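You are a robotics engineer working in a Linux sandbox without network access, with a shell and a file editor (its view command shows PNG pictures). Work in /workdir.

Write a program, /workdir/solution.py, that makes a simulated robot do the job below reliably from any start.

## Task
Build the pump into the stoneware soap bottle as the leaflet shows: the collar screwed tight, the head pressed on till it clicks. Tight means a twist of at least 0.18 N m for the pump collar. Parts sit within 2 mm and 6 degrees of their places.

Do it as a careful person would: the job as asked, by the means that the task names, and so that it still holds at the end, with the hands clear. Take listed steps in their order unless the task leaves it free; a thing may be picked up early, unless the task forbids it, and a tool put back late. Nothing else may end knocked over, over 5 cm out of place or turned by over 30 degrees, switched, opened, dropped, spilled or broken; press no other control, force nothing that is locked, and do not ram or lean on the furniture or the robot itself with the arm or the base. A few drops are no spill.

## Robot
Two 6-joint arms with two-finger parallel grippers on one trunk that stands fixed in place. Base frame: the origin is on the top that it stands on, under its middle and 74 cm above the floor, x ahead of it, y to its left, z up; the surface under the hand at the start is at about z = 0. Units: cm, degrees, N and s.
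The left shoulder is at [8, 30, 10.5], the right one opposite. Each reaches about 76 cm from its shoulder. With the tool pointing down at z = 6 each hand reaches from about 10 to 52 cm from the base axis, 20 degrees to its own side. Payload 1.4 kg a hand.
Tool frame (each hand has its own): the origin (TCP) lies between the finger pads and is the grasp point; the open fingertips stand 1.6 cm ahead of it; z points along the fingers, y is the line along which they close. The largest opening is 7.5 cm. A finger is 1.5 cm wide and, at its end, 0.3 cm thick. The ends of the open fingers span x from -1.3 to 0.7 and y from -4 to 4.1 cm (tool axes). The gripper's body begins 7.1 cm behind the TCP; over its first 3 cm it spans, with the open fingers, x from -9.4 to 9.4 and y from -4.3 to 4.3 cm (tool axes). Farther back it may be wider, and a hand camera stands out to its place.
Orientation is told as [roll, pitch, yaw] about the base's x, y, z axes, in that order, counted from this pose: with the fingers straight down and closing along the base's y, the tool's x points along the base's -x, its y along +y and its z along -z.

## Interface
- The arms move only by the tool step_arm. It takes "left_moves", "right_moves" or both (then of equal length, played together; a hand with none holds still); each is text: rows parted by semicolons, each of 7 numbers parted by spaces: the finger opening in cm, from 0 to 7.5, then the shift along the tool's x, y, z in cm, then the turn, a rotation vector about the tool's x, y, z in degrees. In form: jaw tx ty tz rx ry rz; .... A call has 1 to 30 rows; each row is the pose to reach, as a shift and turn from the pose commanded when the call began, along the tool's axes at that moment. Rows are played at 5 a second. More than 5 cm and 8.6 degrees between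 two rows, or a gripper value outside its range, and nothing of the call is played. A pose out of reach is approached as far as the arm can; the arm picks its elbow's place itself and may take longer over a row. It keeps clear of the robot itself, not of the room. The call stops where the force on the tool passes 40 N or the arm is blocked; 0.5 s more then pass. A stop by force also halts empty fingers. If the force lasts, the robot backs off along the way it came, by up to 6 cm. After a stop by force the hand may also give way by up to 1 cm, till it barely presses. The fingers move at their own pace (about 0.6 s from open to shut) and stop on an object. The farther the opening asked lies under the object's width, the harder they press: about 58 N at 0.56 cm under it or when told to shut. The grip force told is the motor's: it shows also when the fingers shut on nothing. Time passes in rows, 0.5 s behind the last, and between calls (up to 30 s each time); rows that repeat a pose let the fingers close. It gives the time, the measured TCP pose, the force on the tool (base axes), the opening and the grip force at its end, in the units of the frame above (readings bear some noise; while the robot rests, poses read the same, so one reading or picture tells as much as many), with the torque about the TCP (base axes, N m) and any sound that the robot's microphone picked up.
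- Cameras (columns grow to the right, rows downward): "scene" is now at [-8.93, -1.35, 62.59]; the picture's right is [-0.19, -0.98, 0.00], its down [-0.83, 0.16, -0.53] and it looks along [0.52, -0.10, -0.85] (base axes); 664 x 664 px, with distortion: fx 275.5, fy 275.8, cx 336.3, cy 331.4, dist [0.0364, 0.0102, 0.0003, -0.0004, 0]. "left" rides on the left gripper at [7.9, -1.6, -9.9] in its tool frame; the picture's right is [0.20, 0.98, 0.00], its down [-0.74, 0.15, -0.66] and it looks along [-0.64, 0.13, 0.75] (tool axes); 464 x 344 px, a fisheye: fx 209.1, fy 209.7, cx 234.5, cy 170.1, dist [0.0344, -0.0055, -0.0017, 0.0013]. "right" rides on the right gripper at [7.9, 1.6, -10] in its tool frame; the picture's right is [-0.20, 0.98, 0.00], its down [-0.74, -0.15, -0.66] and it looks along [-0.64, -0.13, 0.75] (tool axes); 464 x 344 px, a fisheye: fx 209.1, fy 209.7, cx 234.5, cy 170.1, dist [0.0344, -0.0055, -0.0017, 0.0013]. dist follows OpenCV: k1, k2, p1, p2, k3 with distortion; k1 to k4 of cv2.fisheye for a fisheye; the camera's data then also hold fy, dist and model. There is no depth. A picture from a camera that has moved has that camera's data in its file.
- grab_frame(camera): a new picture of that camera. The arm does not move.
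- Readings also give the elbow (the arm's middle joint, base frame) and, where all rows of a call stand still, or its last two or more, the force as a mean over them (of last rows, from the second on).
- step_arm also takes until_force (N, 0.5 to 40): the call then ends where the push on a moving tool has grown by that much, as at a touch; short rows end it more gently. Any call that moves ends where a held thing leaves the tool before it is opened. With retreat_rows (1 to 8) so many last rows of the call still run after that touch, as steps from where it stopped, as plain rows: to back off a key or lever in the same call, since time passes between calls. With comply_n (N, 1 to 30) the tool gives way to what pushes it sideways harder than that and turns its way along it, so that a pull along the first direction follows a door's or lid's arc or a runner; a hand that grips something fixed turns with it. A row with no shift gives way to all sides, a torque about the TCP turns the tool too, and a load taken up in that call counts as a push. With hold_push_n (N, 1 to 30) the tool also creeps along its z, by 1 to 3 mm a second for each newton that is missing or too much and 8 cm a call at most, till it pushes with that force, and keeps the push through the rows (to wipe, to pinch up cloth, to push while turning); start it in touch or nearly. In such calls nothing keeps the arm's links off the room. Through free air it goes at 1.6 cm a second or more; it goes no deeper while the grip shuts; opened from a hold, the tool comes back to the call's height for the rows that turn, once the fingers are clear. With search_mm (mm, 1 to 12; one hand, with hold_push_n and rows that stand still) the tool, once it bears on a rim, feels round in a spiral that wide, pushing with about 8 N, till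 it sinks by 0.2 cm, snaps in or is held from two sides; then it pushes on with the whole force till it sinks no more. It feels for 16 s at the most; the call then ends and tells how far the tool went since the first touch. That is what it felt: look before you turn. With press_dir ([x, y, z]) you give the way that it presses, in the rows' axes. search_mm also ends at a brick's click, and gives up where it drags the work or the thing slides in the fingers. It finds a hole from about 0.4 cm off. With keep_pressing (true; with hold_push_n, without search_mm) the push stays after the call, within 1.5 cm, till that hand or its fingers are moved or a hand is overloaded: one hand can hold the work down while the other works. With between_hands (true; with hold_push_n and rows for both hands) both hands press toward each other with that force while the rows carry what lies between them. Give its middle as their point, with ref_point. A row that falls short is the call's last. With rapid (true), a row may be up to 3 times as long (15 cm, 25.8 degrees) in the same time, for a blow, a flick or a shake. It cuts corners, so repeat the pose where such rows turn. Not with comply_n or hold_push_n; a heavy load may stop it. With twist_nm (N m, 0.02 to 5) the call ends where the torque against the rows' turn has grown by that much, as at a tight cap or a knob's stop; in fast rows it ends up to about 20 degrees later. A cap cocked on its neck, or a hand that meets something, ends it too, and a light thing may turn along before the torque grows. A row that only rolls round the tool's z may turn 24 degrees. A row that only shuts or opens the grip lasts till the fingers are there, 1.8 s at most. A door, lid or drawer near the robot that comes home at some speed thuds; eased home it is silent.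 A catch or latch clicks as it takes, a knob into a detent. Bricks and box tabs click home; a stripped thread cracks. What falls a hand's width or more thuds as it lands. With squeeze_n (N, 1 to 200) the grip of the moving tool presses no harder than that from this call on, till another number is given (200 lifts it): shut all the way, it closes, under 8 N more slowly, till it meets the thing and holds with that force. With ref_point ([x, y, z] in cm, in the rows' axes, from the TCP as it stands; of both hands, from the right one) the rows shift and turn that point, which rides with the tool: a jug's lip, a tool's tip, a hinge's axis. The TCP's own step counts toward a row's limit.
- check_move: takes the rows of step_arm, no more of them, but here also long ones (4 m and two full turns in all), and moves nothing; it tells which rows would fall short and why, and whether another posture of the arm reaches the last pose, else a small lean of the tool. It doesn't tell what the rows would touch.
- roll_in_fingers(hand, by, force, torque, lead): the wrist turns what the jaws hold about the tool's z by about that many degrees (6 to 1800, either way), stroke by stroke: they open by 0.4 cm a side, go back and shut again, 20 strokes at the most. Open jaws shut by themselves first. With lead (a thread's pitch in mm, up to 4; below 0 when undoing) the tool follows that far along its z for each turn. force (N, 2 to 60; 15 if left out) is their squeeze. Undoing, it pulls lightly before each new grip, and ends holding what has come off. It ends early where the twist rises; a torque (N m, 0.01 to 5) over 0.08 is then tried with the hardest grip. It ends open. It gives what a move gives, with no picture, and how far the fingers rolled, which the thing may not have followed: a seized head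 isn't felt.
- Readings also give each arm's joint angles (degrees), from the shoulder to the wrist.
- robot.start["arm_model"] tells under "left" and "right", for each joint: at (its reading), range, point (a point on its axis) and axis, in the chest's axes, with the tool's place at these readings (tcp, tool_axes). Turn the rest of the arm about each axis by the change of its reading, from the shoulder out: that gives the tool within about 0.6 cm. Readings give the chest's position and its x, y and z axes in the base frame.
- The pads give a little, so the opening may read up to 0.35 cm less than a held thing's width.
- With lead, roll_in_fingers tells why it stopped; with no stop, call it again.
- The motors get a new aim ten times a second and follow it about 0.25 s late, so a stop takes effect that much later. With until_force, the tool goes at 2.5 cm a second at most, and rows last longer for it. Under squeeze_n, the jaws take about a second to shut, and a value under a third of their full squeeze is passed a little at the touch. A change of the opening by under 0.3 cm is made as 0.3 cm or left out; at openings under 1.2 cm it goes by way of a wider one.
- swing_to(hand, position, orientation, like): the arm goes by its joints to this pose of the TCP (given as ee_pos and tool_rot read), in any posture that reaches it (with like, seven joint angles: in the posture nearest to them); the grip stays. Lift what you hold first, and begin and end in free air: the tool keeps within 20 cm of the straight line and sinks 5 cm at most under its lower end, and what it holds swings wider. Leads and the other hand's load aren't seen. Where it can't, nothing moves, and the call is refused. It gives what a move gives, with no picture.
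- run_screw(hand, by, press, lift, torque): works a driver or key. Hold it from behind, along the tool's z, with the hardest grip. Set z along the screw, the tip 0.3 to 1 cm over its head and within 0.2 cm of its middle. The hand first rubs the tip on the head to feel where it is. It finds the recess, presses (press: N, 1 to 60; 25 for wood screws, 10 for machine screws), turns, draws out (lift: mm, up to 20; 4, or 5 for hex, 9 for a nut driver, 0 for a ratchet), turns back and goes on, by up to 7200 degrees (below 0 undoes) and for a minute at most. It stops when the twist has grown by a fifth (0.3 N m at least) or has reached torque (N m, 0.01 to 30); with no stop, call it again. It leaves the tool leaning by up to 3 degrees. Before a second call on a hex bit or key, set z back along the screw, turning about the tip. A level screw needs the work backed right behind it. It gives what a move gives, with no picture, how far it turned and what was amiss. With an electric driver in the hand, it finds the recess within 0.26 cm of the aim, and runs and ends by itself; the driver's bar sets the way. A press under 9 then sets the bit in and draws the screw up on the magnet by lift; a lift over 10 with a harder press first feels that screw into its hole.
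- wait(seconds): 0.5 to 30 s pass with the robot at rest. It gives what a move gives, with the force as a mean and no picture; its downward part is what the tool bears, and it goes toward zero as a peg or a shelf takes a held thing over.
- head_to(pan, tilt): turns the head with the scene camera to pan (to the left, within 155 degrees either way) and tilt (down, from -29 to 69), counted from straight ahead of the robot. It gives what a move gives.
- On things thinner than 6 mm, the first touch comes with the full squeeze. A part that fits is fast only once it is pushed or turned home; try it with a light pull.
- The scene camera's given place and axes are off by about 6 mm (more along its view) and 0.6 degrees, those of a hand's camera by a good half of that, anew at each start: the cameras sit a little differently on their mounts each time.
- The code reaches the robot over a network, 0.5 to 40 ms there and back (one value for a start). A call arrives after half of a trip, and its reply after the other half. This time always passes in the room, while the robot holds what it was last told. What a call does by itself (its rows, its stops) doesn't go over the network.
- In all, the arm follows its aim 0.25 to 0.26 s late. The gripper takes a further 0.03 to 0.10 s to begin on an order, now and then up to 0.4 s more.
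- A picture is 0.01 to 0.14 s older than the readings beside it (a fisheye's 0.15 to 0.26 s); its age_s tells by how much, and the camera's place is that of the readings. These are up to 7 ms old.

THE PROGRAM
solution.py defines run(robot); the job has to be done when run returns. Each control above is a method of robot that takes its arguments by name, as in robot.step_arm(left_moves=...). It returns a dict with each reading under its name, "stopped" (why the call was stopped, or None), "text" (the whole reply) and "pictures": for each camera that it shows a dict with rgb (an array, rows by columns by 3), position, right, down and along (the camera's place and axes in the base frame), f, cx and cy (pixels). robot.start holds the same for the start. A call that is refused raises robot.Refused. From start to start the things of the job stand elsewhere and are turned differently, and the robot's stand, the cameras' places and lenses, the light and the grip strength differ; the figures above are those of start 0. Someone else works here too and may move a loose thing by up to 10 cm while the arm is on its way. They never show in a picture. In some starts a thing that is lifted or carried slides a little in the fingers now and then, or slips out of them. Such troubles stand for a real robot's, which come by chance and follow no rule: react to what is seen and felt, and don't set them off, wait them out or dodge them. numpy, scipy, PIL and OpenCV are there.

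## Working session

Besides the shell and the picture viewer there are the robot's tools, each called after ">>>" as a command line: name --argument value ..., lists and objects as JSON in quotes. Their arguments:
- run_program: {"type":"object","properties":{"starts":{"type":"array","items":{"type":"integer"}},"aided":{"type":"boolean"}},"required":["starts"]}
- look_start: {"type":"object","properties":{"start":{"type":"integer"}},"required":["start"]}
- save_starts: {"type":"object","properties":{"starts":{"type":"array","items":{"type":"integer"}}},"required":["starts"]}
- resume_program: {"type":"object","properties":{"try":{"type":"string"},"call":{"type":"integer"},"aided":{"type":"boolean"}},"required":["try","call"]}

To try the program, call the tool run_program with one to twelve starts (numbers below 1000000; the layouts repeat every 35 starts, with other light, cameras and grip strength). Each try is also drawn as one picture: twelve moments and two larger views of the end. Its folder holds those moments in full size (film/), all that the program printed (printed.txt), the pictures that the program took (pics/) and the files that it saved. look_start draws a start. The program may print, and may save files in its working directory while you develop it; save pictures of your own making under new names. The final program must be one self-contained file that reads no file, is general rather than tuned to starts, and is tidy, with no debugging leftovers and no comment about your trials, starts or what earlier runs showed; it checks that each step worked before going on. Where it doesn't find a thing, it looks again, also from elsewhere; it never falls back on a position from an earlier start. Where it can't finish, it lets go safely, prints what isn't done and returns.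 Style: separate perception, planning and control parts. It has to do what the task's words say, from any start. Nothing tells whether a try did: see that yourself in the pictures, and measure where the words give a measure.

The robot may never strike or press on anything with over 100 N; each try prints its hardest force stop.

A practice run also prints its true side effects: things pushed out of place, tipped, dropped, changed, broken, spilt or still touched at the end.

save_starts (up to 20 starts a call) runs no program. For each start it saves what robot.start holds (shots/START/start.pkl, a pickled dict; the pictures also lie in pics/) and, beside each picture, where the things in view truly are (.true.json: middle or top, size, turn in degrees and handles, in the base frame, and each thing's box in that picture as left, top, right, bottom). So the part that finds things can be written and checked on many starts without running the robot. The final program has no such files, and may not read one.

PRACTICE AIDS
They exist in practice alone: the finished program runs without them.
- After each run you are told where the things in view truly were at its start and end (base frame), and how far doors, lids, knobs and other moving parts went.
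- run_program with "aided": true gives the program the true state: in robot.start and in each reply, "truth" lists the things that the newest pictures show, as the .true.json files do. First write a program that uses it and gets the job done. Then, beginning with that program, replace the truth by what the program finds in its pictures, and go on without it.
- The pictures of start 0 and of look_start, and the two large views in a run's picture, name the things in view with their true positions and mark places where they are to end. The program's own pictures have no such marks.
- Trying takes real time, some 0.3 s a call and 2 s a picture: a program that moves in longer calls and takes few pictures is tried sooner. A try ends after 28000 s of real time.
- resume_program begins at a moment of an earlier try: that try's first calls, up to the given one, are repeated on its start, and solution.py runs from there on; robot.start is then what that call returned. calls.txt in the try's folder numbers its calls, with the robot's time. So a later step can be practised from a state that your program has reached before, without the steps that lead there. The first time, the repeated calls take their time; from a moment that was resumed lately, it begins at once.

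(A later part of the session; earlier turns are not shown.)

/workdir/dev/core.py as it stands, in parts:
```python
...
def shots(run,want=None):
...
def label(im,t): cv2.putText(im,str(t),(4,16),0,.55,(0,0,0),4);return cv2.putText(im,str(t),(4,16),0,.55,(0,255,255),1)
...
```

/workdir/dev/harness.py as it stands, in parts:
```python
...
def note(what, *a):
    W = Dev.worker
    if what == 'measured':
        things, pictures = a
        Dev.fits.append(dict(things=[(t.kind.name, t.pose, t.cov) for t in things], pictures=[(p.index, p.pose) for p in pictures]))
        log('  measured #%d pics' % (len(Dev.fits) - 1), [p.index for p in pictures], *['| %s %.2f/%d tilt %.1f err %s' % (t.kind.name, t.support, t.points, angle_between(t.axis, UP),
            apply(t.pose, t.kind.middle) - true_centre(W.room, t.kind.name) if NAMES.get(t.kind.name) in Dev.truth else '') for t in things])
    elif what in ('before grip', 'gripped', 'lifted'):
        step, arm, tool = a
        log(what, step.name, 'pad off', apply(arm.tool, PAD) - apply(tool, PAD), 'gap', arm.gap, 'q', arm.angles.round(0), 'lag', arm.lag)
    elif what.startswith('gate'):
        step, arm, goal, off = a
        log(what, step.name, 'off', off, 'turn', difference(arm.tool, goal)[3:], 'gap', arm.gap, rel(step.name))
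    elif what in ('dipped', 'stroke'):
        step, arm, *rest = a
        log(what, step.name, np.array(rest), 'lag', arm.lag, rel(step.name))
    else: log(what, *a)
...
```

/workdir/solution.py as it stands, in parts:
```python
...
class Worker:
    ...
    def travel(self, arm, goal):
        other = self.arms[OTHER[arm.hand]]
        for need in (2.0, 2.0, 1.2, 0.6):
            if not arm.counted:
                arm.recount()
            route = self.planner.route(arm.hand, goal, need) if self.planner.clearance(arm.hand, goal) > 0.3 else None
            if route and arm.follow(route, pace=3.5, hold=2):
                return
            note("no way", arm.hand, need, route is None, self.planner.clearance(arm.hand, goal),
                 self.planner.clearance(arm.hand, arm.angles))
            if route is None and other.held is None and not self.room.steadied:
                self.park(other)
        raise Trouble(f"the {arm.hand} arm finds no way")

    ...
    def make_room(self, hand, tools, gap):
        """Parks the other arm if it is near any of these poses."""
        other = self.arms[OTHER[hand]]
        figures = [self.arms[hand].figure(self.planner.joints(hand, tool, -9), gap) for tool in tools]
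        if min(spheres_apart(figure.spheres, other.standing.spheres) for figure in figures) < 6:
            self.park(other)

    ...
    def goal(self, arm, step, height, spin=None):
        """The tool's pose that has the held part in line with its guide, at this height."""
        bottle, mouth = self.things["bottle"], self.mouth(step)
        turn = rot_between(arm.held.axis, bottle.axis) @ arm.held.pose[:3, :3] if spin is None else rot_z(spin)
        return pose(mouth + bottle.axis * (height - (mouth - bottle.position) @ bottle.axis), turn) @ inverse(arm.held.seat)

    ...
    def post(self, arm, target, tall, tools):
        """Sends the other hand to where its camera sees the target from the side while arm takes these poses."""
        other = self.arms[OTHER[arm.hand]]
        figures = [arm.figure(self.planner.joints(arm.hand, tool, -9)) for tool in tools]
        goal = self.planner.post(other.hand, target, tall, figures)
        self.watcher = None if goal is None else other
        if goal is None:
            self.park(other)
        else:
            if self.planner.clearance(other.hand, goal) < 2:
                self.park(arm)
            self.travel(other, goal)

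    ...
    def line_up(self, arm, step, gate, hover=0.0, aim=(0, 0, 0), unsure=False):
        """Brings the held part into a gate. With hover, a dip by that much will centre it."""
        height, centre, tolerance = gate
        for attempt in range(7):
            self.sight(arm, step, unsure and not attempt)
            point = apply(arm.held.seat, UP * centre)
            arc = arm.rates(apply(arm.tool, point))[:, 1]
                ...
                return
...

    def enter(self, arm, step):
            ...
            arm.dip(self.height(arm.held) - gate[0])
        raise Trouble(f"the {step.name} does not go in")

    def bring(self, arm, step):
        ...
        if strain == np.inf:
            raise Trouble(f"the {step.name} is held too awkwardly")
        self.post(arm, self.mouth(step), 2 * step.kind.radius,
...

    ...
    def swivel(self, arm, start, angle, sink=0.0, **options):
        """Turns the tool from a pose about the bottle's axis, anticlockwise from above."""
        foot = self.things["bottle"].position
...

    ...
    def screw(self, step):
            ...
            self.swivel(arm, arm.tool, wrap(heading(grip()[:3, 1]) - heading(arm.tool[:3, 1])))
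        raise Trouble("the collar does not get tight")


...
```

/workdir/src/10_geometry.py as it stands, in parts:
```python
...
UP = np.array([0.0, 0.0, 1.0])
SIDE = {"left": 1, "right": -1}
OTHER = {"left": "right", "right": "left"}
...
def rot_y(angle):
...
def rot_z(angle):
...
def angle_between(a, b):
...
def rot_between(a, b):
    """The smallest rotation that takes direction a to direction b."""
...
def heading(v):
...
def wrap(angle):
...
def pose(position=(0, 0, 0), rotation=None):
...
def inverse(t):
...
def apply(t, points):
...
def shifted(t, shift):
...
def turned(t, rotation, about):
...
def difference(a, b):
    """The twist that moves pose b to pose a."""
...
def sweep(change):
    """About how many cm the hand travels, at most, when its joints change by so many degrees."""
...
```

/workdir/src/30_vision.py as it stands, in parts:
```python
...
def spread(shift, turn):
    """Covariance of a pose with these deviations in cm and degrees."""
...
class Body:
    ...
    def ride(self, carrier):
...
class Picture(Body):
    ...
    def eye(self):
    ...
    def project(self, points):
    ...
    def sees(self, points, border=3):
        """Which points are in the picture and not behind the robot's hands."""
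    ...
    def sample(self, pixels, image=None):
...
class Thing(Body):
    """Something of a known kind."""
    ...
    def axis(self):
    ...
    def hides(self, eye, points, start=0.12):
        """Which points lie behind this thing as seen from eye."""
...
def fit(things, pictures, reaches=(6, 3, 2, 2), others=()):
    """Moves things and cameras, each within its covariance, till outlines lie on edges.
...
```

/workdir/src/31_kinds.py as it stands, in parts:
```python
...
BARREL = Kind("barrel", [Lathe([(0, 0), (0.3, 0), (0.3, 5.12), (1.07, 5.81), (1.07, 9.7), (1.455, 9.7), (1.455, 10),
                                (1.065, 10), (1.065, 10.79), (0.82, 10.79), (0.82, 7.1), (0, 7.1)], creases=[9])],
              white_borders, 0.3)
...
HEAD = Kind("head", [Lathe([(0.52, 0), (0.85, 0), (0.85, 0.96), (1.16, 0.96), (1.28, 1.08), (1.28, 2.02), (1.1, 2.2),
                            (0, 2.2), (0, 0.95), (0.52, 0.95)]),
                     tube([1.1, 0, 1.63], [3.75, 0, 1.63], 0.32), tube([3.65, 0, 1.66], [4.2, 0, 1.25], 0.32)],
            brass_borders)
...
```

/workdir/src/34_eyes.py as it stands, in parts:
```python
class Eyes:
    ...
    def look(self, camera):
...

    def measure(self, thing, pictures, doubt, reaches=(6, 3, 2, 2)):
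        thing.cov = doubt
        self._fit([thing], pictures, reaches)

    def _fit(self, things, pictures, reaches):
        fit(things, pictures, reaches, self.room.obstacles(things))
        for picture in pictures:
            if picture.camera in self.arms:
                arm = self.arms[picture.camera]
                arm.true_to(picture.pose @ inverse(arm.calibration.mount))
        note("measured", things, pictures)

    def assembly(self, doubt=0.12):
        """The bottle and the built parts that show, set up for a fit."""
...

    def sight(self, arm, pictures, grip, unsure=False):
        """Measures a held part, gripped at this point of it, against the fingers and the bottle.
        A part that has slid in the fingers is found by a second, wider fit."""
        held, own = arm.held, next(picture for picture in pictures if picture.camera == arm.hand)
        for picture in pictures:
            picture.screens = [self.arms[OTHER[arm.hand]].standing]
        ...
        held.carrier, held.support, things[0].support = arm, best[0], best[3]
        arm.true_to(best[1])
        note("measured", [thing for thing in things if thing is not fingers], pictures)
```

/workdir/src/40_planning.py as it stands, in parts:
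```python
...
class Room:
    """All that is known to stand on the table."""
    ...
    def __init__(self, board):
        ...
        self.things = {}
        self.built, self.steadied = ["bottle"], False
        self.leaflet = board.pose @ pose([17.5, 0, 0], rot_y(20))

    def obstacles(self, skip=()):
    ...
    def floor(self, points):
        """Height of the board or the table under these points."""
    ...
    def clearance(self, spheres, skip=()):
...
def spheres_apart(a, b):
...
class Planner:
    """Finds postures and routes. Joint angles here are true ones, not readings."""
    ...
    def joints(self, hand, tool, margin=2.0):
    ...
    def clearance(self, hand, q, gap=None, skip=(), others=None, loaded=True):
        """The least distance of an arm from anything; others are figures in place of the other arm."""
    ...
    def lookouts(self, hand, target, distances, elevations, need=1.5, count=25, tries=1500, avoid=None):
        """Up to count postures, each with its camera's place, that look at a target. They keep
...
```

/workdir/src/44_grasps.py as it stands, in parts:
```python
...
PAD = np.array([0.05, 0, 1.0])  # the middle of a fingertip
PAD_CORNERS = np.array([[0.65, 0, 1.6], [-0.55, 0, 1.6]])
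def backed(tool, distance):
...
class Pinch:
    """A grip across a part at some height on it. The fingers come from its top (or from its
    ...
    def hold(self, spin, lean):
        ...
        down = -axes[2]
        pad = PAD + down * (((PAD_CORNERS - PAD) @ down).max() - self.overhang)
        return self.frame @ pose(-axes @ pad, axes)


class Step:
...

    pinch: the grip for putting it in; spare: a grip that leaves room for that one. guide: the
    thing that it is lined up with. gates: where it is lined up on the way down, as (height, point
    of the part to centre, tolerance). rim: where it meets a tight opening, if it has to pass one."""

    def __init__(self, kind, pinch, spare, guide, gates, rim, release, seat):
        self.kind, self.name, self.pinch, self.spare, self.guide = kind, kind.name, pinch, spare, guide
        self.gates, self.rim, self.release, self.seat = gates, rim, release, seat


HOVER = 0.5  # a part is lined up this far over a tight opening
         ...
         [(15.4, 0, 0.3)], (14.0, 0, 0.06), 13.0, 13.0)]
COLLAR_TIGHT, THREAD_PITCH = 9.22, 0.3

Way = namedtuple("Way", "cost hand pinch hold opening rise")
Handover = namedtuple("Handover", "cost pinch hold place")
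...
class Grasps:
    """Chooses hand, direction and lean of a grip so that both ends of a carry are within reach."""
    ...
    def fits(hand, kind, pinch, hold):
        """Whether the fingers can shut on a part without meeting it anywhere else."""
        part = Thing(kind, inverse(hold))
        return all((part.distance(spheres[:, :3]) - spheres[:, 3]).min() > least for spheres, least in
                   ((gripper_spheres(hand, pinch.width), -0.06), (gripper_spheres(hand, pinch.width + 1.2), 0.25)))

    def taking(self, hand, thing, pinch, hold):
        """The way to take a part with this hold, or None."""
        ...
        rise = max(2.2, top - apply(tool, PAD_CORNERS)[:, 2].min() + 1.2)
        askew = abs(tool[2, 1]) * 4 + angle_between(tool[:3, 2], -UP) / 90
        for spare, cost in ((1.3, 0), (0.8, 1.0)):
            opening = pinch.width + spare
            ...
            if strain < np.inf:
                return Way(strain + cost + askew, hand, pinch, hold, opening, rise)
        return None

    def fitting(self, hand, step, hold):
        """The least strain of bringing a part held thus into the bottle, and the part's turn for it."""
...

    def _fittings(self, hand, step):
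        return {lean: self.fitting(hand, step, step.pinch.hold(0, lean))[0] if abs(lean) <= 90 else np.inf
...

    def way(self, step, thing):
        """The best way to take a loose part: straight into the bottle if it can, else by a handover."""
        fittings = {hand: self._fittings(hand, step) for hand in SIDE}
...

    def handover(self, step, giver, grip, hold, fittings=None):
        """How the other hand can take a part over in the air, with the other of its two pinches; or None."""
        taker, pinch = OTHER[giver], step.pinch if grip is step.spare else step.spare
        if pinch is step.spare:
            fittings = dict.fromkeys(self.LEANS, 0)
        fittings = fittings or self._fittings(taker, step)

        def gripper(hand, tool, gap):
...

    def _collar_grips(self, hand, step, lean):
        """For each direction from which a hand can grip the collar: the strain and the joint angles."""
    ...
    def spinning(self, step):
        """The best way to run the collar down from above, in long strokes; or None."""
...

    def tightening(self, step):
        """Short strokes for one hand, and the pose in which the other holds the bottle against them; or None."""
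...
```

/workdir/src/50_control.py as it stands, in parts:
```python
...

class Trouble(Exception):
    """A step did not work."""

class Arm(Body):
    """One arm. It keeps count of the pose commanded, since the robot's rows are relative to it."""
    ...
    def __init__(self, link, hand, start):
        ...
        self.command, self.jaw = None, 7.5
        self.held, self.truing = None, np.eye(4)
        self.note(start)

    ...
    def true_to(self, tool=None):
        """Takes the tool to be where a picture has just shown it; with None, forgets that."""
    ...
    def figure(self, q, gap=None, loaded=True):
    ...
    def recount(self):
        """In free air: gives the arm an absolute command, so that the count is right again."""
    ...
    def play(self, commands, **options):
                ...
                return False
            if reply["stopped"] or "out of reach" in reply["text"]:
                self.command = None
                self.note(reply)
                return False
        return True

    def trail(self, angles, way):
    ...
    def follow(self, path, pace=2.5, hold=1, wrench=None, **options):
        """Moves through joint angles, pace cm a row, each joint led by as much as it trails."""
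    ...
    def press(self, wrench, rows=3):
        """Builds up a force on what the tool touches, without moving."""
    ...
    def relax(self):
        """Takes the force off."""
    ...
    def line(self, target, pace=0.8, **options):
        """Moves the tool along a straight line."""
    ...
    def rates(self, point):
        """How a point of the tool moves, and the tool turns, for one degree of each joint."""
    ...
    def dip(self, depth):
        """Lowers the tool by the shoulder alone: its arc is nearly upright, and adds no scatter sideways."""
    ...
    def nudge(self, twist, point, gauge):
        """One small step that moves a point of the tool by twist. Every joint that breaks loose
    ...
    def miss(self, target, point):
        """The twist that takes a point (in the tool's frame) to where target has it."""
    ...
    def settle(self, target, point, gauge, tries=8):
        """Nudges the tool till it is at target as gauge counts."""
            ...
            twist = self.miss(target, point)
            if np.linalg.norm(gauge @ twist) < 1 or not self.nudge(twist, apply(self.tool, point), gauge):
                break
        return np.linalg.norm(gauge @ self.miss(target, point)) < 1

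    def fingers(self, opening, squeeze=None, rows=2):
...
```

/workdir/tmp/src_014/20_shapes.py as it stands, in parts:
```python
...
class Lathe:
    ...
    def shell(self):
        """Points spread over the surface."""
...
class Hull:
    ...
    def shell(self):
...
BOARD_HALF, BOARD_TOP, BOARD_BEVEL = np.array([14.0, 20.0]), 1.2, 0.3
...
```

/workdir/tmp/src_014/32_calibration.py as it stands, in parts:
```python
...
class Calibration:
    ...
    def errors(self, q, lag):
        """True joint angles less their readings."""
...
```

```bash
cd /workdir && cp -r src tmp/src_019 && python3 - <<'E'
import re
def sub(f,a,b,n=1):
    s=open(f).read(); assert s.count(a)>=1,(f,a); open(f,'w').write(s.replace(a,b) if n==0 else s.replace(a,b,n))
f='src/44_grasps.py'
sub(f,'''        pad = PAD + down * (((PAD_CORNERS - PAD) @ down).max() - self.overhang)
''','''        pad = PAD + UP * max(0, 0.6 - 0.36 * self.width)
        pad = pad + down * (((PAD_CORNERS - pad) @ down).max() - self.overhang)
''')
sub(f,'''    pinch: the grip for putting it in; spare: a grip that leaves room for that one. guide: the
    thing that it is lined up with. gates: where it is lined up on the way down, as (height, point
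    of the part to centre, tolerance). rim: where it meets a tight opening, if it has to pass one."""

    def __init__(self, kind, pinch, spare, guide, gates, rim, release, seat):
        self.kind, self.name, self.pinch, self.spare, self.guide = kind, kind.name, pinch, spare, guide
        self.gates, self.rim, self.release, self.seat = gates, rim, release, seat
''','''    pinches: the grips for putting it in, the best first; spare: a grip that leaves room for those.
    guide: the thing that it is lined up with. gates: where it is lined up on the way down, as
    (height, point of the part to centre, tolerance). rim: where it meets a tight opening, if any."""

    def __init__(self, kind, pinches, spare, guide, gates, rim, release, seat):
        self.kind, self.name, self.pinches, self.pinch, self.spare = kind, kind.name, pinches, pinches[0], spare
        self.guide, self.gates, self.rim, self.release, self.seat = guide, gates, rim, release, seat
''')
s=open(f).read()
s=re.sub(r'(Step\(\w+, )(Pinch\([^)]*\))',r'\1[\2]',s)
s=s.replace('[Pinch(0.14, 2.92, 0.38, 3)]','[Pinch(0.14, 2.92, 0.38, 3), Pinch(0.14, 2.92, 0.07, 4)]')
a=s.index('    def _fittings(');b=s.index('    def handover(')
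s=s[:a]+'''    def _fittings(self, hand, step, pinch):
        return {lean: self.fitting(hand, step, pinch.hold(0, lean))[0] if abs(lean) <= 90 else np.inf
                for lean in self.LEANS}

    def _takings(self, thing, pinch, leans):
        ways = [self.taking(hand, thing, pinch, pinch.hold(spin, lean))
                for (hand, lean), spin in itertools.product(leans, self.SPINS)]
        return [way._replace(cost=way.cost + leans[way.hand, way.lean]) for way in ways if way]

    def way(self, step, thing):
        """The best way to take a loose part: straight into the bottle if it can, else by a handover."""
        best = None
        for pinch in step.pinches:
            for hand in SIDE:
                for (lean, strain), spin in itertools.product(self._fittings(hand, step, pinch).items(), self.SPINS):
                    way = strain < np.inf and self.taking(hand, thing, pinch, pinch.hold(spin, lean), strain)
                    if way and (best is None or way.cost < best.cost):
                        best = way
            if best and best.cost < 5.5:
                return best
        spares = [self.taking(hand, thing, pinch, pinch.hold(spin, lean), 3 if pinch is step.spare else 6)
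                  for hand, pinch, lean, spin in itertools.product(SIDE, (step.spare, *step.pinches), self.LEANS, self.SPINS)]
        for way in sorted(filter(None, spares), key=lambda way: way.cost)[:12]:
            if best and best.cost < way.cost:
                break
            plan = self.handover(step, way.hand, way.pinch, way.hold)
            if plan and (best is None or way.cost + plan.cost < best.cost):
                best = way._replace(cost=way.cost + plan.cost)
                if plan.cost < 2.5:
                    break
        return best

'''+s[b:]
a=s.index('    def _takings(');b=s.index('    def way(');s=s[:a]+s[b:]
open(f,'w').write(s)
sub(f,'def handover(self, step, giver, grip, hold, fittings=None):','def handover(self, step, giver, grip, hold):')
sub(f,'''        if pinch is step.spare:
            fittings = dict.fromkeys(self.LEANS, 0)
        fittings = fittings or self._fittings(taker, step)
''','''        fittings = dict.fromkeys(self.LEANS, 0) if pinch is step.spare else self._fittings(taker, step, pinch)
''')
sub(f,'def taking(self, hand, thing, pinch, hold):','def taking(self, hand, thing, pinch, hold, cost=0):')
sub(f,'''        askew = abs(tool[2, 1]) * 4 + angle_between(tool[:3, 2], -UP) / 90
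        for spare, cost in ((1.3, 0), (0.8, 1.0)):''','''        cost += abs(tool[2, 1]) * 4 + angle_between(tool[:3, 2], -UP) / 90
        for spare, narrow in ((1.3, 0), (0.8, 1.0)):''')
sub(f,'Way(strain + cost + askew,','Way(cost + strain + narrow,')
sub(f,'''        part = Thing(kind, inverse(hold))
        return all(''','''        part = Thing(kind, inverse(hold))
        return apply(part.pose, pinch.point)[2] < 1.55 and all(''')
f='src/50_control.py'
sub(f,'''class Arm(Body):''','''class Slipped(Trouble):
    """A held part has left the fingers."""


def excess(error):
    """How far a weighed error of the tool goes beyond its tolerances (1 is just within): across, upright, turned."""
    return np.array([np.linalg.norm(error[:2]), abs(error[2]), np.linalg.norm(error[3:])])


class Arm(Body):''')
sub(f,'''        self.held, self.truing = None, np.eye(4)
''','''        self.held, self.pinch, self.truing = None, None, np.eye(4)
''')
sub(f,'''            if reply["stopped"] or "out of reach" in reply["text"]:
                self.command = None
                self.note(reply)
                return False
        return True
''','''            cut_short = reply["stopped"] or "out of reach" in reply["text"]
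            if cut_short:
                self.command = None
                self.note(reply)
            if self.held and (self.gap < self.pinch.width - 0.7 or "left the tool" in (reply["stopped"] or "")):
                raise Slipped(f"the {self.release().kind.name} slipped out of the fingers")
            if cut_short:
                return False
        return True

    def hold(self, thing, pinch):
        thing.ride(self)
        self.held, self.pinch = thing, pinch

    def release(self):
        thing, self.held = self.held, None
        thing.ride(None)
        return thing
''')
sub(f,'''            if np.linalg.norm(gauge @ twist) < 1 or not self.nudge(twist, apply(self.tool, point), gauge):
                break
        return np.linalg.norm(gauge @ self.miss(target, point)) < 1
''','''            errors = excess(gauge @ twist)
            turn_first = np.repeat([1, 4 if errors[2] > 1 else 1], 3)[:, None]
            if errors.max() < 1 or not self.nudge(twist, apply(self.tool, point), gauge * turn_first):
                break
''')
E
cat > src/60_work.py <<'E'


# ======================================================================================
# CONTROL 2: getting about, taking parts and putting them in
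# ======================================================================================


def note(*words):
    pass


class Mover:
    """Takes the hands from place to place."""

    def __init__(self, link, eyes, finder):
        self.link, self.arms, self.eyes, self.finder = link, link.arms, eyes, finder
        self.room, self.things = eyes.room, eyes.room.things
        self.planner = Planner(self.room, self.arms)
        self.watcher = None

    def other(self, arm):
        return self.arms[OTHER[arm.hand]]

    def posture(self, arm, tool):
        q = self.planner.joints(arm.hand, tool, -2)
        if q is None:
            raise Trouble(f"the {arm.hand} arm does not reach")
        return q

    def _drive(self, arm, goal, need):
        """Follows a route with this much room, if there is one; tells whether the arm arrived."""
        if not self.room.steadied and self.finder.bottle_has_moved():
            raise Trouble("the bottle has been moved")
        if not arm.counted:
            arm.recount()
        route = self.planner.route(arm.hand, goal, need) if self.planner.clearance(arm.hand, goal) > 0.3 else None
        return bool(route) and arm.follow(route, pace=2.8 if arm.held else 3.5, hold=2)

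    def travel(self, arm, goal):
        for need in (2.0, 2.0, 1.2, 0.6):
            if self._drive(arm, goal, need):
                return
            note("no way", arm.hand, need, self.planner.clearance(arm.hand, goal), self.planner.clearance(arm.hand, arm.angles))
            if not self.room.steadied:
                self.park(self.other(arm))
        raise Trouble(f"the {arm.hand} arm finds no way")

    def park(self, arm):
        rest = self.planner.rest(arm.hand)
        if arm is self.watcher:
            self.watcher = None
        return np.abs(arm.angles - rest).max() < 3 or self._drive(arm, rest, 2.0) or self._drive(arm, rest, 0.8)

    def make_room(self, arm, tools, gap):
        """Parks the other arm if it is near any of these poses."""
        figures = [arm.figure(self.posture(arm, tool), gap) for tool in tools]
        if min(spheres_apart(figure.spheres, self.other(arm).standing.spheres) for figure in figures) < 6:
            self.park(self.other(arm))

    def withdraw(self, arm):
        """Takes a hand straight out of a tight place: upwards, or backwards where that is roomier."""
        def roominess(way):
            postures = [self.planner.joints(arm.hand, shifted(arm.tool, way * far), -2) for far in (0.7, 1.5, 3)]
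            return sum(-9 if q is None else min(1, self.planner.clearance(arm.hand, q)) for q in postures)

        for _ in range(5):
            if self.planner.clearance(arm.hand, arm.angles) > 1.2:
                return
            way = UP if arm.held else max((UP, -arm.tool[:3, 2]), key=roominess)
            if not arm.line(shifted(arm.tool, way * 3)):
                return

    def look_at(self, arm, target, distances, elevations, skip=()):
        """A picture of a point from the nearest posture that has it in plain view; or None."""
        spots = [(q, eye) for q, eye in self.planner.lookouts(arm.hand, target, distances, elevations, 2.0, 12)
                 if not any(thing.hides(eye, target[None]).any() for thing in self.room.obstacles(skip))]
        if not spots:
            return None
        self.travel(arm, min(spots, key=lambda spot: sweep(spot[0] - arm.angles))[0])
        return self.eyes.look(arm.hand)

    def post(self, arm, target, tall, tools):
        """Sends the other hand to where its camera sees the target from the side while arm takes these poses."""
        other, self.watcher = self.other(arm), None
        goal = self.planner.post(other.hand, target, tall, [arm.figure(self.posture(arm, tool)) for tool in tools])
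        if goal is None:
            self.park(other)
        else:
            if self.planner.clearance(other.hand, goal) < 2:
                self.park(arm)
            self.travel(other, goal)
            self.watcher = other

    def pictures(self, arm):
        return [self.eyes.look(each.hand) for each in (self.watcher, arm) if each]


class Handler(Mover):
    """Takes parts, passes them from hand to hand and sets them down."""

    GRIP_GAUGE = np.diag(1 / np.array([0.1, 0.1, 0.09, 2, 2, 2]))

    def __init__(self, link, eyes, finder):
        super().__init__(link, eyes, finder)
        self.grasps = Grasps(self.planner)

    def _way(self, step):
        way = self.grasps.way(step, self.things[step.name])
        if way is None:
            raise Trouble(f"no hand can get at the {step.name}")
        note("way", step, way)
        return way, self.arms[way.hand]

    def shut_on(self, arm, name, pinch, squeeze=None):
        arm.fingers(0, squeeze or pinch.squeeze, 8)
        if abs(arm.gap - pinch.width) > 0.45:
            arm.fingers(pinch.width + 1.3, 200)
            raise Trouble(f"the fingers did not get hold of the {name}")

    def take(self, step):
        thing = self.things[step.name]
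        way, arm = self._way(step)
        planned = thing.pose
        self.make_room(arm, [planned @ way.hold], way.opening)
        picture = self.look_at(arm, apply(planned, thing.kind.middle), (12, 17), (45, 80), [thing])
        if picture:
            self.finder.confirm(thing, picture)
        if (np.abs(difference(thing.pose, planned)) > np.repeat([0.15, 3], 3)).any():
            way, arm = self._way(step)
            self.make_room(arm, [thing.pose @ way.hold], way.opening)
        arm.fingers(way.opening, 200)
        self.travel(arm, self.posture(arm, shifted(thing.pose @ way.hold, UP * way.rise)))
        self.finder.refine(thing, self.eyes.look(arm.hand))
        tool = thing.pose @ way.hold
        arm.line(shifted(tool, UP * 0.35))
        arm.settle(tool, PAD, self.GRIP_GAUGE)
        if way.pinch.overhang < 0.1:
            arm.dip(0.3)
            arm.relax()
        note("before grip", step, arm, tool)
        self.shut_on(arm, step.name, way.pinch)
        note("gripped", step, arm, tool)
        arm.hold(thing, way.pinch)
        arm.line(shifted(arm.tool, UP * (way.rise + 1)))
        return arm

    def sight(self, arm, unsure=False):
        self.eyes.sight(arm, self.pictures(arm), unsure)

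    def hand_over(self, giver, step):
        """Passes the held part to the other hand, which grips it from its other end."""
        taker, thing, self.watcher = self.other(giver), giver.held, None
        self.sight(giver, True)
        plan = self.grasps.handover(step, giver.hand, giver.pinch, inverse(thing.seat))
        if plan is None:
            self.set_down(giver)
            raise Trouble(f"the {step.name} can't be passed to the other hand")
        note("handover", plan.cost, plan.place[:3, 3])
        self.make_room(giver, [plan.place @ inverse(thing.seat)], giver.gap)
        self.travel(giver, self.posture(giver, plan.place @ inverse(thing.seat)))
        taker.fingers(plan.pinch.width + 1.2, 200)
        self.travel(taker, self.posture(taker, backed(thing.pose @ plan.hold, 4)))
        self.watcher = taker
        for distance in (2.2, 0, 0):
            self.sight(giver, distance > 0)
            tool = backed(thing.pose @ plan.hold, distance)
            if np.linalg.norm(difference(tool, taker.tool)[:3]) > 0.6:
                taker.line(tool)
            taker.settle(tool, PAD, self.GRIP_GAUGE / (1 + distance / 2))
        note("before grip", step, taker, tool)
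        self.shut_on(taker, step.name, plan.pinch)
        note("gripped", step, taker, tool)
        taker.hold(giver.release(), plan.pinch)
        giver.fingers(giver.pinch.width + 0.9, rows=4)
        giver.line(backed(giver.tool, 4))
        self.watcher = giver
        self.sight(taker, True)
        return taker

    def set_down(self, arm):
        """Puts the held part on a free spot of the board."""
        tool = self.grasps.setting_down(arm.hand, arm.held)
        if tool is None:
            raise Trouble(f"there is no place to put the {arm.held.kind.name}")
        self.make_room(arm, [tool], arm.gap)
        self.travel(arm, self.posture(arm, shifted(tool, UP * 3)))
        arm.line(shifted(tool, UP * 0.3))
        arm.dip(0.45)
        arm.release()
        arm.relax()
        arm.fingers(arm.pinch.width + 1, rows=4)
        arm.line(shifted(arm.tool, UP * 4))

    def ready(self, arm, step):
        """The hand that holds the part well for putting it in, after handovers if need be."""
        for _ in range(3):
            if arm.pinch in step.pinches and self.grasps.fitting(arm.hand, step, inverse(arm.held.seat))[0] < np.inf:
                return arm
            arm = self.hand_over(arm, step)
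        self.set_down(arm)
        raise Trouble(f"the {step.name} is held too awkwardly")


class Fitter(Handler):
    """Puts held parts into the bottle."""

    def mouth(self, step):
        guide = self.things[step.guide]
        return apply(guide.pose, UP * guide.kind.shell[:, 2].max())

    def height(self, thing):
        return apply(inverse(self.things["bottle"].pose), thing.position)[2]

    def goal(self, arm, step, height, spin=None):
        """The tool's pose that has the held part in line with its guide, at this height."""
        bottle, mouth = self.things["bottle"], self.mouth(step)
        turn = rot_between(arm.held.axis, bottle.axis) @ arm.held.pose[:3, :3] if spin is None else rot_z(spin)
        return pose(mouth + bottle.axis * (height - (mouth - bottle.position) @ bottle.axis), turn) @ inverse(arm.held.seat)

    def sight_over_bottle(self, arm, unsure=False):
        self.sight(arm, unsure)
        bottle = self.things["bottle"]
        if bottle.points > 60 and bottle.support < 0.2:
            self.finder.bottle_has_moved()
            raise Trouble("the bottle is not where it was")

    def line_up(self, arm, step, gate, hover=0.0, aim=(0, 0, 0), unsure=False):
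        """Brings the held part into a gate. With hover, a dip by that much will centre it."""
        height, centre, tolerance = gate
        for attempt in range(7):
            self.sight_over_bottle(arm, unsure and not attempt)
            point = apply(arm.held.seat, UP * centre)
            arc = arm.rates(apply(arm.tool, point))[:, 1]
            goal = shifted(self.goal(arm, step, height), arc[:3] * hover / arc[2] + aim)
            gauge = arm.gauge(tolerance, 0.25 if hover else max(0.13, 1.5 * tolerance), 1.5 if hover else 2.0)
            note("gate", step, arm, goal, -arm.miss(goal, point)[:3])
            if excess(gauge @ arm.miss(goal, point)).max() < 1 + attempt / 10:
                return
            arm.settle(goal, point, gauge / 0.9, 6)

    def enter(self, arm, step):
        """Dips the part into a tight opening. Where it rests on the rim instead, it is lifted and aimed anew."""
        rim = step.rim[0]
        arm.line(self.goal(arm, step, rim + HOVER + 0.1))
        for attempt in range(10):
            aim = rot_z(137.5 * attempt)[:, 0] * 0.045 * np.sqrt(max(0, attempt - 1))
            self.line_up(arm, step, step.rim, HOVER, aim)
            arm.dip(self.height(arm.held) - rim + 0.55)
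            if step.kind is HEAD:
                arm.press(PUSH * 8)
            else:
                self.sight_over_bottle(arm)
            note("dipped", step, arm, self.height(arm.held) - rim)
            if self.height(arm.held) < rim - 0.25:
                return
            if step.kind is HEAD:
                arm.relax()
            arm.dip(self.height(arm.held) - rim - HOVER)
        raise Trouble(f"the {step.name} does not go in")

    def press_home(self, arm, step):
        """Presses harder and harder till the part clicks."""
        self.link.heard = ""
        arm.fingers(0, 45)
        for _ in range(8):
            if not arm.press(PUSH * 3.5) or "snap" in self.link.heard or "click" in self.link.heard:
                break
            note("pressed", arm.force, self.height(arm.held))
        arm.relax()
        arm.relax()

    def put_in(self, arm, step):
        _, spin = self.grasps.fitting(arm.hand, step, inverse(arm.held.seat))
        high = step.gates[0][0]
        self.post(arm, self.mouth(step), 2 * step.kind.radius,
                  [self.goal(arm, step, z, spin) for z in (high + 2, step.release, (high + step.release) / 2)])
        if self.watcher:
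            self.eyes.measure(self.eyes.assembly(0.25), [self.eyes.look(self.watcher.hand)], (12, 3, 2))
        self.travel(arm, self.posture(arm, self.goal(arm, step, high + 1.5, spin)))
        self.sight_over_bottle(arm, True)
        for gate in step.gates:
            if not arm.line(self.goal(arm, step, gate[0] + 0.1)):
                raise Trouble(f"the {step.name} can't be brought over the bottle")
            self.line_up(arm, step, gate)
        if step.rim:
            self.enter(arm, step)
        if step.kind is HEAD:
            self.press_home(arm, step)
        elif self.height(arm.held) > step.release + 0.25:
            arm.dip(self.height(arm.held) - step.release)
        arm.release()
        arm.fingers(arm.pinch.width + 1, rows=4)
        arm.line(shifted(arm.tool, UP * 3.5))


class Screwer(Fitter):
    """Screws the collar down."""

    LEFT_OVER = 70  # degrees of thread that are left for the hand that tightens
    TWIST = 0.42  # N m, well over what counts as tight, since the readings are rough

    def swivel(self, arm, start, angle, sink=0.0, **options):
        """Turns the tool from a pose about the bottle's axis, anticlockwise from above."""
        foot = self.things["bottle"].position
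        return arm.follow([self.posture(arm, shifted(turned(start, rot_z(angle * share), foot), -UP * sink * share))
                           for share in np.linspace(0, 1, int(abs(angle) / 6.5) + 2)[1:]], 3, **options)

    def collar_grip(self, step, plan, turn=0.0):
        return pose(self.things[step.name].position) @ step.pinch.hold(plan.spin - turn, plan.lean)

    def thread_left(self, arm, step):
        """By how many degrees the collar has still to turn, going by its height."""
        collar = self.things[step.name]
        if not self.eyes.measure_built(collar, self.pictures(arm), 0.15, 1):
            raise Trouble("the collar is not to be seen on the bottle")
        note("stroke", step, arm, self.height(collar))
        return (self.height(collar) - COLLAR_TIGHT) / THREAD_PITCH * 360

    def grip_collar(self, arm, step, plan):
        tool = self.collar_grip(step, plan)
        if np.abs(difference(tool, arm.tool)).max() > 0.6:
            arm.line(tool)
        arm.settle(tool, PAD, np.diag(1 / np.array([0.1, 0.1, 0.2, 1.5, 1.5, 5])), 5)
        self.shut_on(arm, step.name, step.pinch, 40)
        return arm.tool

    def swing_back(self, arm, step, plan):
        turn = wrap(heading(self.collar_grip(step, plan)[:3, 1]) - heading(arm.tool[:3, 1]))
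        self.swivel(arm, arm.tool, turn)

    def run_down(self, step):
        """Turns the collar nearly home in long strokes, bearing down on it to keep the bottle still."""
        plan = self.grasps.spinning(step)
        if plan is None:
            return
        arm, opening = self.arms[plan.hand], step.pinch.width + 1.2
        self.post(arm, self.things[step.name].position + UP, 2,
                  [shifted(self.collar_grip(step, plan, share * plan.angle), UP * rise)
                   for share, rise in ((0, 4), (0, 0), (0.25, 0), (0.75, 0), (1, 0), (1, 4), (0.5, 0))])
        arm.fingers(opening, 200)
        self.travel(arm, self.posture(arm, shifted(self.collar_grip(step, plan), UP * 3.5)))
        lefts = [self.thread_left(arm, step)]
        while lefts[-1] > self.LEFT_OVER + 25 and (len(lefts) < 6 or lefts[-6] - lefts[-1] > 1.5 * plan.angle):
            start, angle = self.grip_collar(arm, step, plan), min(plan.angle, lefts[-1] - self.LEFT_OVER)
            arm.press(PUSH * 14)
            self.swivel(arm, start, -angle, angle / 360 * THREAD_PITCH, wrench=PUSH * 14)
            arm.relax()
            arm.fingers(opening)
            self.swing_back(arm, step, plan)
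            lefts.append(self.thread_left(arm, step))
        arm.line(shifted(arm.tool, UP * 3.5))

    def twist(self, arm):
        """The torque on a hand about the bottle's axis."""
        lever = (arm.position - self.things["bottle"].position) / 100
        return arm.moment[2] + np.cross(lever, arm.force)[2]

    def steady(self, holder, tool):
        """Takes hold of the bottle's body."""
        bottle = self.things["bottle"]
        offset = tool[:3, 3] - bottle.position
        holder.fingers(7.5, 200)
        self.travel(holder, self.posture(holder, backed(tool, 5)))
        for distance in (2.5, 0):
            self.eyes.measure(self.eyes.assembly(), self.pictures(holder))
            tool = pose(bottle.position + offset, tool[:3, :3])
            holder.line(backed(tool, distance))
        holder.settle(tool, PAD, self.GRIP_GAUGE / 1.5)
        self.shut_on(holder, "bottle", BODY_PINCH)
        self.room.steadied = holder

    def unsteady(self):
        holder, self.room.steadied = self.room.steadied, None
        holder.relax()
        holder.fingers(7.5, 200, 4)
        holder.line(backed(holder.tool, 5))

    def twist_stroke(self, arm, holder, start, longest):
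        """Turns the collar step by step, both arms braced for the torque; tells whether it got tight."""
        twist = braced = turn = 0
        while turn < longest and twist < self.TWIST:
            turn = -difference(arm.tool, start)[5] + (3 if twist < 0.12 else 1)
            self.swivel(arm, start, -turn, wrench=np.eye(6)[5] * -braced, hold=2)
            twist = self.twist(arm)
            note("tighten", turn, twist, self.twist(holder), arm, holder, start)
            if twist > max(0.12, braced):
                holder.press(np.eye(6)[5] * (twist - braced), 1)
                braced = twist
        return twist >= self.TWIST

    def tighten(self, step):
        """Turns the collar tight with one hand while the other holds the bottle."""
        plan, hold = self.grasps.tightening(step) or (None, None)
        if plan is None:
            raise Trouble("the hands can't get at the bottle and the collar together")
        arm, opening = self.arms[plan.hand], step.pinch.width + 1.2
        holder, self.watcher = self.other(arm), None
        note("tightening", plan, hold)
        self.park(holder)
        arm.fingers(opening, 200)
        self.travel(arm, self.posture(arm, backed(self.collar_grip(step, plan), 4)))
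        self.watcher = arm
        self.steady(holder, hold)
        self.watcher = holder
        left, tight = self.thread_left(arm, step), False
        for _ in range(int((max(left, 0) + 200) / plan.angle) + 1):
            tight = self.twist_stroke(arm, holder, self.grip_collar(arm, step, plan), plan.angle)
            for _ in range(2):
                arm.relax()
                holder.relax()
            arm.fingers(opening)
            if tight:
                break
            self.swing_back(arm, step, plan)
            self.thread_left(arm, step)
        arm.line(backed(arm.tool, 4))
        self.unsteady()
        if not tight:
            raise Trouble("the collar does not get tight")
        return arm
E
python3 - <<'E'
def sub(f,a,b,n=1):
    s=open(f).read(); assert s.count(a)>=1,(f,a); open(f,'w').write(s.replace(a,b) if n==0 else s.replace(a,b,n))
f='/workdir/src/44_grasps.py'
sub(f,'COLLAR_TIGHT, THREAD_PITCH = 9.22, 0.3\n','COLLAR_TIGHT, THREAD_PITCH = 9.22, 0.3\nBODY_PINCH = Pinch(6, 5.8, 0.6, 28)\n')
sub(f,'''    def _collar_grips(''','''    def setting_down(self, hand, thing):
        """The tool's pose that has a held part on a free spot of the board, upright if it can stand."""
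        random, best = self.planner.random, (np.inf, None)
        for attempt in range(600):
            lie = rot_y(90) @ rot_z(random.uniform(0, 360)) if thing.kind is BARREL or attempt > 300 else np.eye(3)
            at = pose(apply(self.room.board.pose, random.uniform(-1, 1, 3) * [9, 15, 0]), rot_z(random.uniform(0, 360)) @ lie)
            tool = at @ inverse(thing.seat)
            points = np.vstack([apply(at, thing.kind.shell), apply(tool, PAD_CORNERS)])
            lift = UP * (BOARD_TOP + 0.1 - points[:, 2].min())
            if min(other.distance(points + lift).min() for other in self.room.obstacles([thing])) > 3:
                cost = self.strain(hand, [shifted(tool, lift + UP * z) for z in (0, 4)], self.arms[hand].gap + 1, [thing], 0.3)
                best = min(best, (cost, shifted(tool, lift)), key=lambda option: option[0])
            if best[0] < 1.5 + attempt / 60:
                break
        return best[1]

    def _collar_grips(''')
f='/workdir/src/50_control.py'
sub(f,'''class Trouble(Exception):''','''PUSH = np.array([0, 0, -1.0, 0, 0, 0])  # a wrench of one newton downwards


class Trouble(Exception):''')
f='/workdir/src/34_eyes.py'
sub(f,'''    def measure(self, thing, pictures, doubt, reaches=(6, 3, 2, 2)):
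        thing.cov = doubt
        self._fit([thing], pictures, reaches)

    def _fit(self, things, pictures, reaches):
        fit(things, pictures, reaches, self.room.obstacles(things))
        for picture in pictures:
            if picture.camera in self.arms:
                arm = self.arms[picture.camera]
                arm.true_to(picture.pose @ inverse(arm.calibration.mount))
        note("measured", things, pictures)
''','''    def measure(self, things, pictures, reaches=(6, 3, 2, 2)):
        """Fits things to pictures, and takes over what that shows of where the hands are."""
        fit(things, pictures, reaches, self.room.obstacles(things))
        self._true_hands(pictures)
        note("measured", things, pictures)

    def _true_hands(self, pictures):
        for picture in pictures:
            if picture.camera in self.arms:
                arm = self.arms[picture.camera]
                arm.true_to(picture.pose @ inverse(arm.calibration.mount))

    def measure_built(self, part, pictures, sink, tilt, across=0.05):
        """Measures how a part sits in the bottle; tells whether it was seen there."""
        shown = self.assembly()
        part.cov = spread([across, across, sink], [tilt, tilt, 5 * (part.kind is HEAD)])
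        self.measure(shown, pictures, (10, 4, 2, 2))
        if part.support > 0.3:
            part.home = part.seat
        return part.support > 0.3
''')
sub(f,'''    def sight(self, arm, pictures, grip, unsure=False):
        """Measures a held part, gripped at this point of it, against the fingers and the bottle.
        A part that has slid in the fingers is found by a second, wider fit."""
        held, own = arm.held, next(picture for picture in pictures if picture.camera == arm.hand)
''','''    def sight(self, arm, pictures, unsure=False):
        """Measures a held part against the fingers and the bottle. A part that has slid in the
        fingers is found by a second, wider fit."""
        held, grip = arm.held, arm.pinch.point
        own = next(picture for picture in pictures if picture.camera == arm.hand)
''')
sub(f,'''        arm.true_to(best[1])
''','''        self._true_hands(pictures)
        arm.true_to(best[1])
''')
sub('/workdir/src/40_planning.py','["bottle"], False','["bottle"], None')
E
```

```text
(no output)
```

```bash
cd /workdir && cat dev/mont.py && cat > tmp/o1.py <<'E'
import sys; sys.path.insert(0,'/workdir/dev')
from core import *
P=shots(sys.argv[1],lambda i,s:s['tag'] in('survey',) or s['camera']=='scene' and i<40)
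print([(p.index,p.camera,p.tag) for p in P])
room=Room(P[0].board)
x,y=np.meshgrid(np.arange(26,-26,-.14),np.arange(33,-33,-.14),indexing='ij')
X=apply(room.board.pose,np.stack([x,y,0*x],-1));X[...,2]=room.floor(X)+.5
out=[]
for p in P[:9]:
    im=p.sample(p.project(X));im[~p.sees(X.reshape(-1,3)).reshape(x.shape)]*=.3
    out.append(label(np.ascontiguousarray(im[...,::-1].astype(np.uint8)),'%d %s'%(p.index,p.camera)))
while len(out)%3:out.append(out[0]*0)
cv2.imwrite('tmp/o.png',np.vstack([np.hstack(out[i:i+3]) for i in range(0,len(out),3)]))
E
python3 tmp/o1.py 013_start3
```

```text
import sys,cv2,numpy as np
def mont(files,out,cols=3,scale=1.4,rot=False):
    ims=[]
    for f in files:
        im=cv2.imread(f) if isinstance(f,str) else f
        if rot: im=im[::-1,::-1]
        im=cv2.resize(im,None,fx=scale,fy=scale,interpolation=cv2.INTER_CUBIC)
        if isinstance(f,str): cv2.putText(im,f.split('/')[-1][:-4],(5,18),0,0.6,(0,255,255),2)
        ims.append(im)
    H=max(i.shape[0] for i in ims); W=max(i.shape[1] for i in ims)
    ims=[np.pad(i,((0,H-i.shape[0]),(0,W-i.shape[1]),(0,0))) for i in ims]
    while len(ims)%cols: ims.append(np.zeros_like(ims[0]))
    cv2.imwrite(out,np.vstack([np.hstack(ims[i:i+cols]) for i in range(0,len(ims),cols)]))
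if __name__=='__main__':
    mont(sys.argv[4:],sys.argv[1],int(sys.argv[2]),float(sys.argv[3]))
[(0, 'scene', 'start'), (7, 'scene', 'rest'), (8, 'left', 'survey'), (9, 'left', 'survey'), (10, 'left', 'survey'), (11, 'left', 'survey'), (12, 'left', 'survey'), (13, 'left', 'survey'), (14, 'left', 'survey'), (15, 'left', 'survey'), (24, 'right', 'survey'), (25, 'right', 'survey'), (26, 'right', 'survey'), (27, 'right', 'survey'), (28, 'right', 'survey'), (29, 'right', 'survey'), (30, 'right', 'survey'), (31, 'right', 'survey')]
```

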